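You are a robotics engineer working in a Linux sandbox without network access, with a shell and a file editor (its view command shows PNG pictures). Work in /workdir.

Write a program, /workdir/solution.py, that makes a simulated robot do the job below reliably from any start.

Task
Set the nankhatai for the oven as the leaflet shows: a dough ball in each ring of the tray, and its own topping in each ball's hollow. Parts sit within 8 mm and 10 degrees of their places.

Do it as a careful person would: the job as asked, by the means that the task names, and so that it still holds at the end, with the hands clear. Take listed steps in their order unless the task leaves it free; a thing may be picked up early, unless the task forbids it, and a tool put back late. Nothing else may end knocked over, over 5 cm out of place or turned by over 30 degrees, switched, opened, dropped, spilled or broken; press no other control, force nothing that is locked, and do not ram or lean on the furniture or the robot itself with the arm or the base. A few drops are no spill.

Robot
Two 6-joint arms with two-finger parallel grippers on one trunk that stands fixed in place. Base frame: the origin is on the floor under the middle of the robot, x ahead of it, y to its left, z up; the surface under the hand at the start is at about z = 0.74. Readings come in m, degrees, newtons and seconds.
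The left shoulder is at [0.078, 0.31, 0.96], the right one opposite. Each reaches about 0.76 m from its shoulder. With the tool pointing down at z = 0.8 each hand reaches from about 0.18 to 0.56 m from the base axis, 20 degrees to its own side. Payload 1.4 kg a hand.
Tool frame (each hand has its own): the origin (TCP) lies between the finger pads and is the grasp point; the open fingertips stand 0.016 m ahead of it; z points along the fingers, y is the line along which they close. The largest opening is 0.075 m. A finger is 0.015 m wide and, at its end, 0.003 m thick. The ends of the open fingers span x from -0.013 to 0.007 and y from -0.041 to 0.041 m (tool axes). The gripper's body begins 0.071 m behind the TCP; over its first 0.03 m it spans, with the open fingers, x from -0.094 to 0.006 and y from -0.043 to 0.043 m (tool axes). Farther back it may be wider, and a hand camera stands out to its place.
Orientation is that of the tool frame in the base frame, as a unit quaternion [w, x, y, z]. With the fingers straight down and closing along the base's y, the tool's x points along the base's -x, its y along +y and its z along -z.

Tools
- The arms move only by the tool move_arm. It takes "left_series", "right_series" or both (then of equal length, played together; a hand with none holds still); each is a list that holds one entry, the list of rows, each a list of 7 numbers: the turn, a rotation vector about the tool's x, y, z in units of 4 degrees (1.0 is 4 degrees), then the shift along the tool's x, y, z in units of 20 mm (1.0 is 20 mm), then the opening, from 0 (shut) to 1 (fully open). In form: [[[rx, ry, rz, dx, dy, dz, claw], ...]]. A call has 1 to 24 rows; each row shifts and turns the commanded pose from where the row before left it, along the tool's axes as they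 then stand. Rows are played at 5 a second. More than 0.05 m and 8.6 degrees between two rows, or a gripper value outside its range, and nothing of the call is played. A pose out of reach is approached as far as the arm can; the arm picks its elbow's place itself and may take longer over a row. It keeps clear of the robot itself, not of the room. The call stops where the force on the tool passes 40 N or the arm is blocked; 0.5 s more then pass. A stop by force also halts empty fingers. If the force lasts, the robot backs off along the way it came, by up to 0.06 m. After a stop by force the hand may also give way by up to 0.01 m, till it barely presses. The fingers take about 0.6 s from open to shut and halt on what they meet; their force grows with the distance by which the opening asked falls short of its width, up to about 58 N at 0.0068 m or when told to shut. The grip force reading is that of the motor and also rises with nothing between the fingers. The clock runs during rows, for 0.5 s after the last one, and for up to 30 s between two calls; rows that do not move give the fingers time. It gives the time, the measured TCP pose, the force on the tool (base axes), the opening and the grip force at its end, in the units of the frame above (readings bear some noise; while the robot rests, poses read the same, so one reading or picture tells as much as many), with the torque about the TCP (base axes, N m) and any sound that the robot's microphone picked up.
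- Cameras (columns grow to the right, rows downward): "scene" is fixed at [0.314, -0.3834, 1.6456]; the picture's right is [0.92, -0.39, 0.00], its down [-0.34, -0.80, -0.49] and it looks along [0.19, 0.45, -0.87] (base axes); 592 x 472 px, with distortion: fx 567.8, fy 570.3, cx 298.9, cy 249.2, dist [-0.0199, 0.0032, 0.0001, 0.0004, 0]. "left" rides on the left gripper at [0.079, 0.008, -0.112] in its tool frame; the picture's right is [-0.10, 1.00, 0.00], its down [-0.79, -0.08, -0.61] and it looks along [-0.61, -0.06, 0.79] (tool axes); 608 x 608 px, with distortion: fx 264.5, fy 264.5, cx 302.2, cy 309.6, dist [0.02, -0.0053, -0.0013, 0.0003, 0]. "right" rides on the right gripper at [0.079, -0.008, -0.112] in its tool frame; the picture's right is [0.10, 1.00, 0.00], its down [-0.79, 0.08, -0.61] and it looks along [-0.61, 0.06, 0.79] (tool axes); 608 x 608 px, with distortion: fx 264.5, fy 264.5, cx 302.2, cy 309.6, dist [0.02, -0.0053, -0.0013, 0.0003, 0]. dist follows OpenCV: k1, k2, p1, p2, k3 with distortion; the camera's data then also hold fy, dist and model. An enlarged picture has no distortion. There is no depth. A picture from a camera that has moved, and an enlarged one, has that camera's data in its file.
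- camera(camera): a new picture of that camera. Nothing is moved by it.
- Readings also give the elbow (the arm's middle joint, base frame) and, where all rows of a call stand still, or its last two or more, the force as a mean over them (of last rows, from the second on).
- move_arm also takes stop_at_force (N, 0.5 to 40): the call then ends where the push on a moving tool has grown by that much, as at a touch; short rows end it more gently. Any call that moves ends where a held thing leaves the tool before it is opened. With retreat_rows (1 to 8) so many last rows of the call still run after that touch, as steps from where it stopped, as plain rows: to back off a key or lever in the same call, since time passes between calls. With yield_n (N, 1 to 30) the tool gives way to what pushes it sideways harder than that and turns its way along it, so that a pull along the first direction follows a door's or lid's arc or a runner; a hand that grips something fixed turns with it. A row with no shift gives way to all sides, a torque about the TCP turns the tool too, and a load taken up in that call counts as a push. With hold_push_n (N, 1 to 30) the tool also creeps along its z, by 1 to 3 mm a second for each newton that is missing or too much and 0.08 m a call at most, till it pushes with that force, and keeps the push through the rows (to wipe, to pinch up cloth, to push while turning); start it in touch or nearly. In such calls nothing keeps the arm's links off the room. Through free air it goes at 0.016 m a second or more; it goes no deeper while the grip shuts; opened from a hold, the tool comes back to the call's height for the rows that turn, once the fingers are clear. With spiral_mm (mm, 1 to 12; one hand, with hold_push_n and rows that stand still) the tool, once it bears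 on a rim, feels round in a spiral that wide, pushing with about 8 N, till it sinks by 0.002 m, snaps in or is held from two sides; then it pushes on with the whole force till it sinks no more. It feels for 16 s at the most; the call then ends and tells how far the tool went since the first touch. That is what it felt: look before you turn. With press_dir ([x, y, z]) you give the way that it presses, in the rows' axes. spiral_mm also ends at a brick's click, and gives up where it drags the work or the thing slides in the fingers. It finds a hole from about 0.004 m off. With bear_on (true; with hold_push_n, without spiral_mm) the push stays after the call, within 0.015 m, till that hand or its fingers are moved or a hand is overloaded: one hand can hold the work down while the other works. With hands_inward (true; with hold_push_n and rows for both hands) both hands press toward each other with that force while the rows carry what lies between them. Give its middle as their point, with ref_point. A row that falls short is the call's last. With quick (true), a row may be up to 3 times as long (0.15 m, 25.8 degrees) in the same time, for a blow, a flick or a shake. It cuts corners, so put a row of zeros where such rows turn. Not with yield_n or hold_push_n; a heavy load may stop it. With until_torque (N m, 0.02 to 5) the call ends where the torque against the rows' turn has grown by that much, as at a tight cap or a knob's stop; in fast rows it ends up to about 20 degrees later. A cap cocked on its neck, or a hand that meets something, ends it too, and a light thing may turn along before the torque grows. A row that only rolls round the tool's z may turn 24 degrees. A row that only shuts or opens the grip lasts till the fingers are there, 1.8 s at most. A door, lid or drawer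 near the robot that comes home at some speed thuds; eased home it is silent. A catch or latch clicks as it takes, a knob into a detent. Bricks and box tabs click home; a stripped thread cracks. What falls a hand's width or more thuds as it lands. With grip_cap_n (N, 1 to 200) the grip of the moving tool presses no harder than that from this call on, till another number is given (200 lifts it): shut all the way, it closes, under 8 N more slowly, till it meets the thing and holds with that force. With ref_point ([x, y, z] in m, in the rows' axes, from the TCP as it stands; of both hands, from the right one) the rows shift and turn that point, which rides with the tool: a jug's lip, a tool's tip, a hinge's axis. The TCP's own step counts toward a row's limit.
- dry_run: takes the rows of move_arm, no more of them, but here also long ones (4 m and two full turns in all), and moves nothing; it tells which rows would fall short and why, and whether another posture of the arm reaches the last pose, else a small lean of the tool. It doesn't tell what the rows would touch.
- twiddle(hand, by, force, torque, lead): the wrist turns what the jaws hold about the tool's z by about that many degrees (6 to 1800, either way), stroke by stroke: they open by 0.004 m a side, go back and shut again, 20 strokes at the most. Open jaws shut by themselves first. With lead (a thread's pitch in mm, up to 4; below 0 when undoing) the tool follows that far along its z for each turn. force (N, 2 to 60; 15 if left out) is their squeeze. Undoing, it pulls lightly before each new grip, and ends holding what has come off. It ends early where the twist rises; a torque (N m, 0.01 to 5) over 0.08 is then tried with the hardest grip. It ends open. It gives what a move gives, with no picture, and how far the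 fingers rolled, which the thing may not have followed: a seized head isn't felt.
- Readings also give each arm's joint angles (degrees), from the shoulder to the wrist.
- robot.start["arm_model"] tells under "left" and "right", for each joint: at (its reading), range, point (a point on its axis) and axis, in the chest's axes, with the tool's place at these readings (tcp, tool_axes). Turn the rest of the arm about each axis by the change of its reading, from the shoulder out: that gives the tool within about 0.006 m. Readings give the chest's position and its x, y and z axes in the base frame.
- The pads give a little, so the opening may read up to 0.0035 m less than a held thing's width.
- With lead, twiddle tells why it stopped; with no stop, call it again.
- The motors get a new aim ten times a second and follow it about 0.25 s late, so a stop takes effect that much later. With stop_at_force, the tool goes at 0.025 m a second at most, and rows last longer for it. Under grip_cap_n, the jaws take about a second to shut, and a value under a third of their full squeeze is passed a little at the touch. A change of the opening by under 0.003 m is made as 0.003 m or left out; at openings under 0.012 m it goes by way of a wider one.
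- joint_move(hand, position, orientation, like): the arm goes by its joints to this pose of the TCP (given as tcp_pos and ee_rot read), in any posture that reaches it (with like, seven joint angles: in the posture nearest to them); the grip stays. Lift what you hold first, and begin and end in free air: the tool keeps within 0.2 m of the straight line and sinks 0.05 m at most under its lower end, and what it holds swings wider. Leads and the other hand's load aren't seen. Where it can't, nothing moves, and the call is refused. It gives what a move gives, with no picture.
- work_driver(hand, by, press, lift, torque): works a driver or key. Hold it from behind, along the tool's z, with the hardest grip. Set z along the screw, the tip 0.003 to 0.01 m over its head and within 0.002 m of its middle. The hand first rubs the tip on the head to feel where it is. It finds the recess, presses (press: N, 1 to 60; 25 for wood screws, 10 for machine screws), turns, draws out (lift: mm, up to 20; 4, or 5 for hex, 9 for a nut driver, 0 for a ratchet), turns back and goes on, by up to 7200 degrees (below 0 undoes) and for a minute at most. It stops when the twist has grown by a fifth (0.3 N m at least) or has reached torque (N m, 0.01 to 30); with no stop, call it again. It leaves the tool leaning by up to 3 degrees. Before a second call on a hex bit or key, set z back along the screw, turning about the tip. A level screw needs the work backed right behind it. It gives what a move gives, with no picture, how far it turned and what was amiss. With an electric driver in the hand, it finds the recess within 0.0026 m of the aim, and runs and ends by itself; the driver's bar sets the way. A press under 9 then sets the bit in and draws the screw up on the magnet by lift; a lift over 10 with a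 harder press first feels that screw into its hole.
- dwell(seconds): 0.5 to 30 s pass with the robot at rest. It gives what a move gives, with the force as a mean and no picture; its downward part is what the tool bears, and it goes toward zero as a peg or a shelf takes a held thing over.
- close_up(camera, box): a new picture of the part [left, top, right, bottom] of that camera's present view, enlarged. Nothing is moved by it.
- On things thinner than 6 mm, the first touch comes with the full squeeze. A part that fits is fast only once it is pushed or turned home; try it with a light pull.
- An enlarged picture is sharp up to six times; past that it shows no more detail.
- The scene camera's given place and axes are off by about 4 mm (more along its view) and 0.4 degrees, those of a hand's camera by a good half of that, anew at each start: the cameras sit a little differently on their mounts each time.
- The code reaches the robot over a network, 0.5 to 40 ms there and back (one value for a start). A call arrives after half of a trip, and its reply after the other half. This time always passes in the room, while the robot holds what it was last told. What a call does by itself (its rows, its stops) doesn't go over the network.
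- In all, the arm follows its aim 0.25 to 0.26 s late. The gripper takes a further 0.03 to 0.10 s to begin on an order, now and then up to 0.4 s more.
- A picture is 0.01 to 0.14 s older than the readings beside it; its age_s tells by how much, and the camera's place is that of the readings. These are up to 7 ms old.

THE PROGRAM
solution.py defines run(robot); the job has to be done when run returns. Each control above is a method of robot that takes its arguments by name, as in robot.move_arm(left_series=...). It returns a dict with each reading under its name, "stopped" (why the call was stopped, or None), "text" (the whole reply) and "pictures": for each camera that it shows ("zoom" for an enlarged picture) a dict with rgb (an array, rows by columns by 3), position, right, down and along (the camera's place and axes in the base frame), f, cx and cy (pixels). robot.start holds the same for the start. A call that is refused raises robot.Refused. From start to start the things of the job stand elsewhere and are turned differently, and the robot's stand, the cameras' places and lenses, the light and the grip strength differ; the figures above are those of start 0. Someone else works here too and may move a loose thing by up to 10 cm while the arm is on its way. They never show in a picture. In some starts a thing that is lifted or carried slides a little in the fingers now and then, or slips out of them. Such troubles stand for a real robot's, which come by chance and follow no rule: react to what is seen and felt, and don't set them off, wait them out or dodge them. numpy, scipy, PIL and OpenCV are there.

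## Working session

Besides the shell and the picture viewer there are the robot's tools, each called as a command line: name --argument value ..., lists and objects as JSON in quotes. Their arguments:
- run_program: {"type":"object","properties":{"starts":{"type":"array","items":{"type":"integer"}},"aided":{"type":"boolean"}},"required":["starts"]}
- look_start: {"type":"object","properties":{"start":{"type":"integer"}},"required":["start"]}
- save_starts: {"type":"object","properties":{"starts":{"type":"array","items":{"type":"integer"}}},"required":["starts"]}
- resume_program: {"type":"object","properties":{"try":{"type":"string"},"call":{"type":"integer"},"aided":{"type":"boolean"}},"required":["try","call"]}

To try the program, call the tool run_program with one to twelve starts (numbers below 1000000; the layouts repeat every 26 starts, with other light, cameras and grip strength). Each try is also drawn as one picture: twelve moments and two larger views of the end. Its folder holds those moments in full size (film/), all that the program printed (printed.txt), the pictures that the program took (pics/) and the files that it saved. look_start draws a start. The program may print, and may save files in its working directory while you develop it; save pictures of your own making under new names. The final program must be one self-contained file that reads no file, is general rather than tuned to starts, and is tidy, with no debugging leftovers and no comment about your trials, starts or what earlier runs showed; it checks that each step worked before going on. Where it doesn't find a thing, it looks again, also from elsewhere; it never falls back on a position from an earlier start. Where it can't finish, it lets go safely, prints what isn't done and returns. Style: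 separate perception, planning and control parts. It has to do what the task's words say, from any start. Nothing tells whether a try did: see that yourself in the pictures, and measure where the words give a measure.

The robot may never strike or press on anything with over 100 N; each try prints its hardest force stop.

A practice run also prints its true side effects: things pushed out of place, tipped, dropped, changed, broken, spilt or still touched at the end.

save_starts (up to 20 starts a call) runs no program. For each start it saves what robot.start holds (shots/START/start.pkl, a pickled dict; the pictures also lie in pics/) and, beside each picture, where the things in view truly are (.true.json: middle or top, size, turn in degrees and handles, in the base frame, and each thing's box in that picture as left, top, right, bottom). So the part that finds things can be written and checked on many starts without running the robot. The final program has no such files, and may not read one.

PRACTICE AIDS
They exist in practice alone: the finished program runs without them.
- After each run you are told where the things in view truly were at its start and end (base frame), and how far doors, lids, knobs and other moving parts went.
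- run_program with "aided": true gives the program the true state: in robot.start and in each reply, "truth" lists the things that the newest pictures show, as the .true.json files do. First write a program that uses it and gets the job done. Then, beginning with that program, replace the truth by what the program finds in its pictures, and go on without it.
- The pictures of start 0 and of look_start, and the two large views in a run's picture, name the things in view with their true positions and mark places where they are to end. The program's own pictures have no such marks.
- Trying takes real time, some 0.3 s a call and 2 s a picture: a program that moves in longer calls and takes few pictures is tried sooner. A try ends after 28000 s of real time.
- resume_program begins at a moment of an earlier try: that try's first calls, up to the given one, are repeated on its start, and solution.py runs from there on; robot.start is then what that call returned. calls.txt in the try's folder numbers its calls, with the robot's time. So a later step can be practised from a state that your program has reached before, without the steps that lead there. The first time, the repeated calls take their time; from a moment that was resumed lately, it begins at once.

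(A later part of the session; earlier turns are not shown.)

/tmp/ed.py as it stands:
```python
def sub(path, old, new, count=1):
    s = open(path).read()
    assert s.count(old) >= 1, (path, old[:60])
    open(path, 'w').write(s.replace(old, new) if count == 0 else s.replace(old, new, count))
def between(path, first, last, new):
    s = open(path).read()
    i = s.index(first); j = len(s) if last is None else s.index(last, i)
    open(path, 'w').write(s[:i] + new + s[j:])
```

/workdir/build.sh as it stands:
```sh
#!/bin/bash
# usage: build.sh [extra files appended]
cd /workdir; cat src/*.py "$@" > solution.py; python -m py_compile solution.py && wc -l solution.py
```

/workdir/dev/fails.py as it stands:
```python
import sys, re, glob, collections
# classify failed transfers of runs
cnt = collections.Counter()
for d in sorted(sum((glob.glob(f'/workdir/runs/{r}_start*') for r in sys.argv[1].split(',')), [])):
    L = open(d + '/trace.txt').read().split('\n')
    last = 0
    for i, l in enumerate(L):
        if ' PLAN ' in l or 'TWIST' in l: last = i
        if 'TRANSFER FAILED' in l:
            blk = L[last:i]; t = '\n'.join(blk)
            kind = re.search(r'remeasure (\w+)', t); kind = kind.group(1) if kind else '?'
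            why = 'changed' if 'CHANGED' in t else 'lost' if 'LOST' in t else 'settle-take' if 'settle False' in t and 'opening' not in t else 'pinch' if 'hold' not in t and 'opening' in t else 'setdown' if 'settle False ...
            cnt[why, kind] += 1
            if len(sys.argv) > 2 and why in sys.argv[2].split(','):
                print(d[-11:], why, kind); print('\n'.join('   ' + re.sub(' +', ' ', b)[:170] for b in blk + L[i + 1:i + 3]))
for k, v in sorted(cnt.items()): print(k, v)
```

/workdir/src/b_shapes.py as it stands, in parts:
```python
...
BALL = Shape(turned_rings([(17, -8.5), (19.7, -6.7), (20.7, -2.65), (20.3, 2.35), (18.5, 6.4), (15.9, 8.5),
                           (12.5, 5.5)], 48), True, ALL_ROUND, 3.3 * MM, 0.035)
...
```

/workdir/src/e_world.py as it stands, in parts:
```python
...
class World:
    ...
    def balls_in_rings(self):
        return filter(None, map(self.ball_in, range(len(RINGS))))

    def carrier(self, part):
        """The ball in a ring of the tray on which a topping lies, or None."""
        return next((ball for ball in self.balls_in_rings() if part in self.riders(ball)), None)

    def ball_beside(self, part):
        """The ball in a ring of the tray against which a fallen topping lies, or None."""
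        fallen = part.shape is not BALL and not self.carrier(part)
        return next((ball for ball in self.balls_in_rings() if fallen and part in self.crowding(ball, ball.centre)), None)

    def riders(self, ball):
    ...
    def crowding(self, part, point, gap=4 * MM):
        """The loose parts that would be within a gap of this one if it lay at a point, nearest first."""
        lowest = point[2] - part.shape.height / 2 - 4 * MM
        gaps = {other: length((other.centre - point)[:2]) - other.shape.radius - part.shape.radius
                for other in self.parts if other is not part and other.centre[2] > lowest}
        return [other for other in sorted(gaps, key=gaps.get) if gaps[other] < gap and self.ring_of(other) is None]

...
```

```bash
cd /workdir; cat > /tmp/e4.py <<'EOF'
exec(open('/tmp/ed.py').read())
p='/workdir/src/e_world.py'
sub(p,'''        fallen = part.shape is not BALL and not self.carrier(part)
        return next((ball for ball in self.balls_in_rings() if fallen and part in self.crowding(ball, ball.centre)), None)
''','''        if part.shape is BALL or self.carrier(part):
            return None
        return next((ball for ball in self.balls_in_rings() if part in self.crowding(ball, ball.centre)), None)
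''')
EOF
python /tmp/e4.py; python dev/fails.py 030,031,032 lost | grep -v "no outline" | cut -c1-175 | head -150
```

```text
030_start52 lost almond
   [433 826s] PLAN almond right w23.4 gap9.0 y-40 p-4 r-8 r0.36 -> ring None [ 480.0 -330.0 745.8] t32 yaw91 y1 p36 r0 drop 0.8 risk 2.15 1.4s
   [435 832s] remeasure almond [-0.4 0.0 0.1] ok | err [-1.0 -0.0 0.7] true t72 dyaw 0
   [437 836s] settle True calls 2 miss [-0.2 -0.2 0.7] rot [-0.2 -0.1 0.1] elbow 83 F [-2.5, 1.0, 1.0]
   [438 837s] opening 21.9 -> 22.5 calls 1 0.9s grip 3.7
   [439 837s] hold [ 0.1 0.0 -0.0] [-0.8 1.6 0.5] ok w22.5/3.7N t73 | err [-1.3 -0.4 0.8] true t72 dyaw 0
   [440 839s] slip stop
   [443 844s] anchor [ 0.0 0.0 -0.0 -0.0 0.0 -0.0] [-0.0 0.0 -0.1] droop [-0.3 0.4 -0.1 0.3 -0.1 -0.1]
   [444 844s] observe: gone [] new ['almo(421,-328,744)0.92']
   [445 844s] hold LOST [ 0.0 0.0 0.0] [ 0.0 0.0 0.0] w22.0/0.1N t32 | err [ 60.1 0.1 14.1] true t72 dyaw 40
   [447 846s] hold LOST [ 0.0 0.0 0.0] [ 0.0 0.0 0.0] w22.0/0.2N t31 | err [ 63.5 0.3 26.9] true t72 dyaw 40
   [449 850s] opening 30.4 -> 30.0 calls 1 0.9s grip 0.1
   [455 858s] inspect almond [ 419.9 -326.5 746.6] t72 yaw51 42 | err [-0.1 1.0 0.6] true t72 dyaw 0 
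   [455 858s] PLAN almond right w23.4 gap9.0 y-39 p0 r-8 r0.33 -> ring None [ 510.0 -300.0 745.6] t29 yaw119 y29 p43 r-2 drop 0.8 risk 2.12 2.0s
030_start53 lost almond
   [426 802s] PLAN almond right w23.4 gap6.0 y17 p30 r10 r0.72 -> ring None [360.0 -90.0 746.7] t54 yaw4 y94 p47 r1 drop 0.8 risk 2.89 1.2s
   [428 807s] remeasure almond [-0.3 1.0 0.3] ok | err [ 1.7 0.5 0.8] true t72 dyaw 0
   [433 816s] settle True calls 5 miss [ 0.2 -0.2 0.7] rot [-0.3 0.1 -0.3] elbow 60 F [1.2, 0.2, 0.6]
   [434 816s] opening 21.9 -> 21.9 calls 1 0.7s grip 0.9
   [435 816s] hold [ 0.0 -0.1 -0.2] [ 2.4 1.1 -0.9] ok w21.9/0.9N t72 | err [ 2.5 0.0 0.8] true t72 dyaw -2
   [439 822s] hold LOST [ 0.0 0.0 0.0] [ 0.0 0.0 0.0] w21.6/0.1N t100 | err [-78.3 115.7 75.6] true t0 dyaw -121
   [441 824s] hold LOST [ 0.0 0.0 0.0] [ 0.0 0.0 0.0] w21.6/0.1N t100 | err [-79.6 116.1 80.8] true t0 dyaw -121
   [443 828s] opening 30.4 -> 30.8 calls 1 0.9s grip 0.0
   [450 840s] inspect almond [ 627.4 -128.9 746.6] t74 yaw-70 18 | err [-0.4 2.4 0.6] true t72 dyaw -1 
   [450 840s] PLAN almond right w23.4 gap6.0 y20 p33 r7 r1.34 -> ring None [ 360.0 90.0 746.9] t56 yaw2 y92 p51 r-4 drop 0.8 risk 3.66 1.3s
030_start53 lost almond
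   [618 1170s] PLAN almond right w23.4 gap6.0 y5 p9 r-1 r0.78 -> ring None [360.0 -30.0 744.5] t0 yaw165 y75 p9 r-1 drop 0.8 risk 1.65 1.4s
   [620 1175s] remeasure almond [-0.8 -0.6 1.0] ok | err [ 3.2 -0.8 1.4] true t0 dyaw 0
   [621 1178s] settle True calls 1 miss [-0.2 0.3 0.2] rot [-0.3 -0.2 -0.2] elbow 105 F [-3.6, -0.7, 0.8]
   [622 1179s] opening 21.9 -> 22.1 calls 1 0.9s grip 0.1
   [623 1180s] opening 35.4 -> 35.1 calls 1 1.0s grip 0.1
   [624 1181s] opening 20.9 -> 21.3 calls 1 0.9s grip 0.8
   [625 1181s] hold [ 0.0 0.0 -0.0] [ 0.8 -0.6 0.8] ok w21.3/0.8N t1 | err [ 3.2 -1.0 1.4] true t0 dyaw 1
   [629 1186s] hold LOST [ 0.0 0.0 0.0] [ 0.0 0.0 0.0] w21.3/0.1N t6 | err [-29.1 166.7 73.2] true t0 dyaw 22
   [631 1187s] hold LOST [ 0.0 0.0 0.0] [ 0.0 0.0 0.0] w21.3/0.0N t6 | err [-29.5 167.2 79.8] true t0 dyaw 22
   [633 1191s] opening 30.4 -> 30.2 calls 1 0.7s grip 0.0
   [639 1199s] inspect almond [ 425.3 -159.2 744.0] t0 yaw95 16 | err [ 4.4 -1.7 -0.0] true t0 dyaw 0 
   [639 1199s] PLAN almond right w23.4 gap4.5 y5 p46 r0 r0.88 -> ring None [360.0 -60.0 744.5] t0 yaw180 y90 p46 r0 drop 0.8 risk 1.86 1.3s
030_start53 lost almond
   [639 1199s] PLAN almond right w23.4 gap4.5 y5 p46 r0 r0.88 -> ring None [360.0 -60.0 744.5] t0 yaw180 y90 p46 r0 drop 0.8 risk 1.86 1.3s
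   [639 1199s] FREEING ('right', 'w23.3', 'y0 p45 r0', 'r0.70', '[ 360.0 -150.0 744.5] t0 yaw70', 'risk 0.96')
   [641 1208s] remeasure almond [-1.2 0.3 -0.7] ok | err [ 3.2 -1.4 -0.7] true t0 dyaw 0
   [643 1212s] settle True calls 2 miss [-0.3 -0.1 -0.0] rot [ 0.1 -0.0 0.3] elbow 143 F [-1.3, -2.3, 1.5]
   [644 1213s] opening 21.8 -> 22.4 calls 1 0.7s grip 0.5
   [645 1214s] opening 32.3 -> 32.4 calls 1 0.9s grip 0.1
   [646 1215s] opening 20.8 -> 20.8 calls 1 0.9s grip 2.0
   [647 1215s] hold [ 6.2 0.4 0.2] [ 0.0 35.0 -0.2] BAD,ok w20.8/2.0N t35 | err [ 6.4 -0.2 -1.6] true t8 dyaw -19
   [651 1220s] hold LOST [ 0.0 0.0 0.0] [ 0.0 0.0 0.0] BAD,BAD w20.3/0.0N t35 | err [-56.9 5.0 13.4] true t0 dyaw -47
   [653 1222s] hold LOST [ 0.0 0.0 0.0] [ 0.0 0.0 0.0] BAD,BAD w20.3/0.0N t35 | err [-56.6 5.0 21.8] true t0 dyaw -47
   [655 1225s] opening 30.3 -> 30.2 calls 1 0.7s grip 0.0
   [682 1274s] observe: gone ['pist(471,-297,747)0.94', 'almo(431,222,757)0.76'] new ['pist(463,-320,745)0.92', 'almo(428,220,757)0.72']
   [682 1274s] survey False [[191.0, 192.0], [230.0, 230.0]] pist(630,-282)0.93 pist(507,-135)0.90 cher(513,-278)0.84 cher(438,-195)0.81 cher(436,-241)0.80 card(603,170)0.92
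030_start53 lost almond
   [687 1298s] PLAN NONE almond
   [687 1298s] FREEING ('right', 'w22.3', 'y5 p12 r-0', 'r1.03', '[ 360.0 -150.0 744.5] t0 yaw116', 'risk 1.18')
   [689 1306s] remeasure almond [-0.4 -0.4 1.1] ok | err [ 3.6 -1.3 1.4] true t0 dyaw 0
   [692 1312s] settle True calls 3 miss [ 0.2 0.2 0.5] rot [ 0.1 0.2 0.0] elbow 109 F [-3.0, -0.9, -0.2]
   [693 1313s] opening 20.8 -> 20.8 calls 1 0.9s grip 0.1
   [694 1314s] opening 34.3 -> 33.8 calls 1 0.9s grip 0.1
   [695 1315s] opening 19.8 -> 19.7 calls 1 0.9s grip 0.7
   [696 1315s] hold [-0.2 -0.2 -0.3] [ 1.5 0.1 2.1] ok w19.7/0.7N t2 | err [ 3.4 -0.6 0.1] true t2 dyaw 3
   [700 1319s] hold LOST [ 0.0 0.0 0.0] [ 0.0 0.0 0.0] w19.7/0.0N t1 | err [-64.0 6.7 12.6] true t0 dyaw 3
   [702 1321s] hold LOST [ 0.0 0.0 0.0] [ 0.0 0.0 0.0] w19.7/0.0N t1 | err [-64.2 6.8 20.9] true t0 dyaw 3
   [704 1324s] opening 29.3 -> 29.7 calls 1 0.9s grip 0.0
   [710 1331s] inspect almond [ 426.9 -161.0 743.9] t0 yaw116 17 | err [ 4.0 -1.5 -0.1] true t0 dyaw 1 
   [710 1331s] PLAN NONE almond
030_start71 lost almond
   [497 944s] PLAN almond left w23.4 gap6.0 y-103 p50 r-3 r0.83 -> ring None [ 480.0 390.0 755.3] t86 yaw5 y98 p-44 r-10 drop 5.5 risk 4.43 1.8s
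   [497 944s] FREEING None
   [501 960s] remeasure almond [ 0.4 -0.1 -0.2] ok | err [ 0.0 -0.1 0.2] true t180 dyaw 0
   [505 967s] settle True calls 4 miss [ 0.6 0.6 0.0] rot [ 0.6 -0.5 0.5] elbow 60 F [-2.8, 4.5, 1.3]
   [506 968s] opening 21.9 -> 22.6 calls 1 1.0s grip 3.7
   [507 968s] hold [ 0.3 -0.0 -0.3] [ 0.1 -1.1 0.2] ok w22.6/3.7N t179 | err [ 0.5 -0.2 -1.1] true t179 dyaw 1
   [509 972s] slip stop
   [511 978s] anchor [-0.0 -0.1 0.1 -0.1 -0.0 -0.0] [ 0.2 0.0 0.4] droop [-0.0 -0.3 0.5 -0.1 0.0 -0.0]
   [513 978s] hold LOST [ 0.0 0.0 0.0] [ 0.0 0.0 0.0] w22.0/0.1N t119 | err [-10.6 445.1 58.5] true t0 dyaw -166
   [515 980s] hold LOST [ 0.0 0.0 0.0] [ 0.0 0.0 0.0] w22.0/0.0N t119 | err [-10.0 445.1 63.9] true t0 dyaw -166
   [518 987s] opening 30.4 -> 29.9 calls 1 0.9s grip 0.1
   [524 998s] observe: gone ['almo(329,-247,744)0.96'] new ['almo(400,-208,744)0.98']
030_start71 lost almond
   [800 1516s] PLAN almond left w23.4 gap9.0 y45 p28 r1 r0.41 -> ring 0 [ 609.0 161.8 762.5] t1 yaw-90 y1 p28 r0 drop 2.8 risk 0.60 0.7s
   [802 1523s] remeasure almond [-0.3 -1.2 -0.3] ok | err [-0.4 -0.6 0.2] true t0 dyaw 0
   [803 1525s] settle True calls 1 miss [ 0.0 -0.6 -0.6] rot [ 0.2 -0.0 -0.1] elbow 118 F [-0.7, 1.9, 2.0]
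   [804 1526s] opening 21.9 -> 22.6 calls 1 1.0s grip 4.3
   [805 1526s] hold [-0.2 0.2 -0.0] [-0.7 -0.6 -0.1] ok w22.6/4.3N t1 | err [-0.4 0.4 -0.8] true t1 dyaw -0
   [809 1531s] hold [-0.0 0.0 -0.0] [-0.1 -0.0 0.1] ok w22.6/4.4N t34 | err [-0.8 0.5 -0.0] true t34 dyaw 0
   [812 1537s] hold [ 0.0 -0.0 -0.0] [-0.1 0.0 0.0] ok w22.6/4.4N t3 | err [-0.5 -0.4 0.3] true t3 dyaw -0
   [817 1547s] slip stop
   [817 1547s] settle False calls 5 miss [-0.1 0.7 -0.1] rot [ 0.3 -0.2 0.1] elbow 53 F [4.7, -1.3, 0.4]
   [820 1551s] anchor [-0.1 0.1 -0.2 0.3 -0.1 -0.1] [-0.5 0.1 0.2] droop [-0.0 0.1 0.3 -0.2 0.0 0.0]
   [822 1551s] hold LOST [ 0.0 0.0 0.0] [ 0.0 0.0 0.0] BAD,BAD w22.0/0.1N t2 | err [-0.9 -1.7 11.2] true t0 dyaw 14
   [824 1552s] hold LOST [ 0.0 0.0 0.0] [ 0.0 0.0 0.0] BAD,BAD w22.0/0.0N t2 | err [-1.0 -2.0 18.5] true t0 dyaw 14
   [826 1558s] opening 30.4 -> 29.9 calls 1 1.0s grip 0.1
   [830 1561s] observe: gone ['almo(304,90,744)0.87'] new []
030_start71 lost pistachio
   [1139 2120s] PLAN pistachio right w20.2 gap6.0 y-69 p-24 r3 r0.93 -> ring 8 [471.0 -5.5 763.0] t0 yaw-90 y0 p52 r-0 drop 4.7 risk 1.33 1.5s
   [1139 2120s] FREEING None
   [1142 2128s] remeasure pistachio [ 0.4 -0.2 0.5] ok | err [-249.5 -147.4 -0.7] true t35 dyaw -106
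   [1145 2134s] settle True calls 3 miss [-0.8 -0.0 0.2] rot [-0.3 0.2 -0.2] elbow 115 F [-1.5, 0.4, 0.4]
   [1146 2135s] opening 18.9 -> 18.6 calls 1 0.9s grip 1.7
   [1147 2135s] hold [-0.2 0.6 -0.2] [-0.5 -0.2 -1.9] ok w18.6/1.7N t75 | err [-250.1 -147.0 -0.9] true t35 dyaw -108
   [1150 2140s] observe: gone [] new ['pist(360,-241,745)0.92']
   [1151 2140s] hold LOST [ 0.0 0.0 0.0] [ 0.0 0.0 0.0] w18.6/0.2N t62 | err [ 24.0 -248.1 107.5] true t0 dyaw -75
   [1153 2142s] hold LOST [ 0.0 0.0 0.0] [ 0.0 0.0 0.0] w18.6/0.1N t62 | err [ 25.0 -247.8 114.8] true t0 dyaw -75
   [1155 2146s] opening 27.2 -> 27.5 calls 1 0.9s grip 0.1
   [1161 2157s] inspect pistachio [ 360.3 -241.6 745.8] t76 yaw-160 20 | err [-249.8 -146.7 -1.2] true t35 dyaw -107 
   [1161 2157s] PLAN pistachio right w20.2 gap9.0 y-70 p-19 r3 r0.86 -> ring 8 [471.0 -5.5 763.0] t3 yaw-90 y0 p54 r-1 drop 4.9 risk 1.35 2.3s
030_start75 lost almond
   [520 983s] PLAN NONE almond
   [520 983s] FREEING ('right', 'w23.1', 'y10 p42 r0', 'r1.22', '[540.0 -90.0 752.5] t0 yaw134', 'risk 1.58')
   [524 999s] remeasure almond [-0.2 1.1 0.1] ok | err [-0.3 0.1 0.6] true t0 dyaw -1
   [531 1012s] settle True calls 7 miss [-0.4 -1.2 1.4] rot [-0.8 -0.4 -0.5] elbow 50 F [-5.7, -2.9, 1.1]
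   [532 1013s] opening 21.6 -> 22.1 calls 1 0.9s grip 0.1
   [533 1015s] opening 41.1 -> 41.0 calls 1 1.8s grip 0.0
   [534 1016s] opening 20.6 -> 21.1 calls 1 0.9s grip 0.0
   [535 1017s] opening 41.1 -> 41.1 calls 1 1.0s grip 0.0
   [536 1018s] opening 19.6 -> 20.5 calls 1 0.9s grip 2.8
   [537 1018s] hold [-0.1 1.1 0.2] [-0.7 -0.5 0.5] ok w20.5/2.8N t1 | err [ 0.9 0.5 -0.2] true t0 dyaw -6
   [538 1019s] slip stop
   [541 1024s] anchor [ 0.0 -0.0 0.0 0.0 -0.0 -0.0] [-0.1 -0.0 -0.0] droop [-0.0 -0.8 1.7 -0.8 -0.4 0.2]
   [542 1024s] observe: gone [] new ['almo(624,7,744)0.97']
   [543 1024s] hold LOST [ 0.0 0.0 0.0] [ 0.0 0.0 0.0] w20.2/0.0N t36 | err [ -68.8 -138.2 104.7] true t0 dyaw -95
   [545 1026s] hold LOST [ 0.0 0.0 0.0] [ 0.0 0.0 0.0] w20.2/0.0N t36 | err [ -67.7 -137.8 115.1] true t0 dyaw -96
   [547 1031s] opening 30.1 -> 30.1 calls 1 0.9s grip 0.0
   [553 1041s] inspect almond [ 623.5 7.5 744.5] t0 yaw155 27 | err [-1.1 -0.3 0.5] true t0 dyaw -1 
   [553 1041s] PLAN almond left w13.8 gap3.0 y-25 p40 r0 r0.61 -> ring None [330.0 -0.0 744.5] t0 yaw135 y-45 p40 r0 drop 0.8 risk 1.52 1.6s
31_start108 lost almond
   [498 969s] PLAN almond right w23.4 gap4.5 y10 p49 r9 r0.77 -> ring None [360.0 -60.0 744.5] t0 yaw-120 y-30 p-23 r-0 drop 2.1 risk 1.56 3.0s
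   [500 976s] remeasure almond [ 0.2 0.2 -0.5] ok | err [-0.7 1.3 -0.9] true t72 dyaw 0
   [501 978s] settle True calls 1 miss [-0.1 0.8 0.4] rot [ 0.1 -0.2 -0.3] elbow 141 F [0.6, 0.0, 1.1]
   [502 979s] opening 21.9 -> 22.4 calls 1 1.0s grip 4.6
   [503 979s] hold [ 0.0 0.1 -0.2] [ 2.9 0.7 -0.8] ok w22.4/4.6N t72 | err [-0.9 1.1 -0.8] true t71 dyaw -4
   [504 981s] slip stop
   [507 988s] anchor [-0.0 0.5 -0.1 0.2 -0.2 0.0] [-1.7 -0.4 -2.5] droop [ 0.0 0.0 -0.1 0.2 0.1 0.1]
   [509 988s] hold LOST [ 0.0 0.0 0.0] [ 0.0 0.0 0.0] w21.4/0.0N t0 | err [-61.4 68.0 8.1] true t72 dyaw -47
   [511 990s] hold LOST [ 0.0 0.0 0.0] [ 0.0 0.0 0.0] w21.4/0.1N t0 | err [-61.5 68.1 13.9] true t72 dyaw -47
   [513 996s] opening 30.4 -> 30.6 calls 1 1.0s grip 0.1
   [519 1006s] inspect almond [ 420.1 -129.7 748.7] t71 yaw-76 23 | err [-0.2 -2.3 2.7] true t72 dyaw -1 
   [519 1006s] PLAN almond right w23.4 gap6.0 y13 p43 r9 r0.59 -> ring None [ 360.0 30.0 744.5] t0 yaw-165 y-75 p-28 r-0 drop 1.6 risk 1.39 2.5s
31_start111 lost pistachio
   [667 1304s] PLAN pistachio right w20.2 gap6.0 y-54 p-8 r-2 r0.74 -> ring None [300.0 -0.0 746.0] t28 yaw-143 y127 p44 r6 drop 2.1 risk 2.74 1.4s
   [670 1313s] remeasure pistachio [-0.6 1.1 -0.3] ok | err [ 0.7 -1.5 -0.5] true t75 dyaw 0
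   [672 1317s] settle True calls 2 miss [ 0.4 -0.8 0.8] rot [-0.1 -0.0 0.1] elbow 103 F [-1.5, 0.1, 0.5]
   [673 1318s] opening 18.9 -> 19.2 calls 1 1.0s grip 2.9
   [674 1318s] hold [ 0.8 0.0 -0.0] [-1.1 -0.3 1.1] ok w19.2/2.9N t78 | err [ 2.3 -1.6 -0.5] true t76 dyaw 1
   [678 1323s] hold [ 0.0 0.0 -0.1] [-0.0 -0.1 -0.0] ok w19.2/3.1N t80 | err [ 0.3 -0.3 0.5] true t78 dyaw 1
   [682 1332s] hold [ 0.0 0.0 0.0] [ 0.0 0.0 0.0] BAD,BAD w19.2/2.7N t28 | err [ 0.2 -0.7 -0.9] true t26 dyaw 2
   [683 1334s] slip stop
   [683 1334s] settle False calls 1 miss [ 0.4 -0.2 4.9] rot [ 0.8 -0.5 -0.2] elbow 103 F [-1.7, -1.6, 1.7]
   [686 1337s] anchor [ 0.1 0.1 -0.0 -0.1 -0.0 0.2] [-0.4 0.2 -0.7] droop [-0.1 0.3 -0.4 0.3 0.5 0.1]
```

```bash
cd /workdir; ./build.sh dev/trace.py; rm -rf src_bak_035; cp -r src src_bak_035; python -m pyflakes solution.py 2>/dev/null | head; df -h /workdir | tail -1
```

```text
2403 solution.py
/dev/vda        252G   17G   65G  21% /
```

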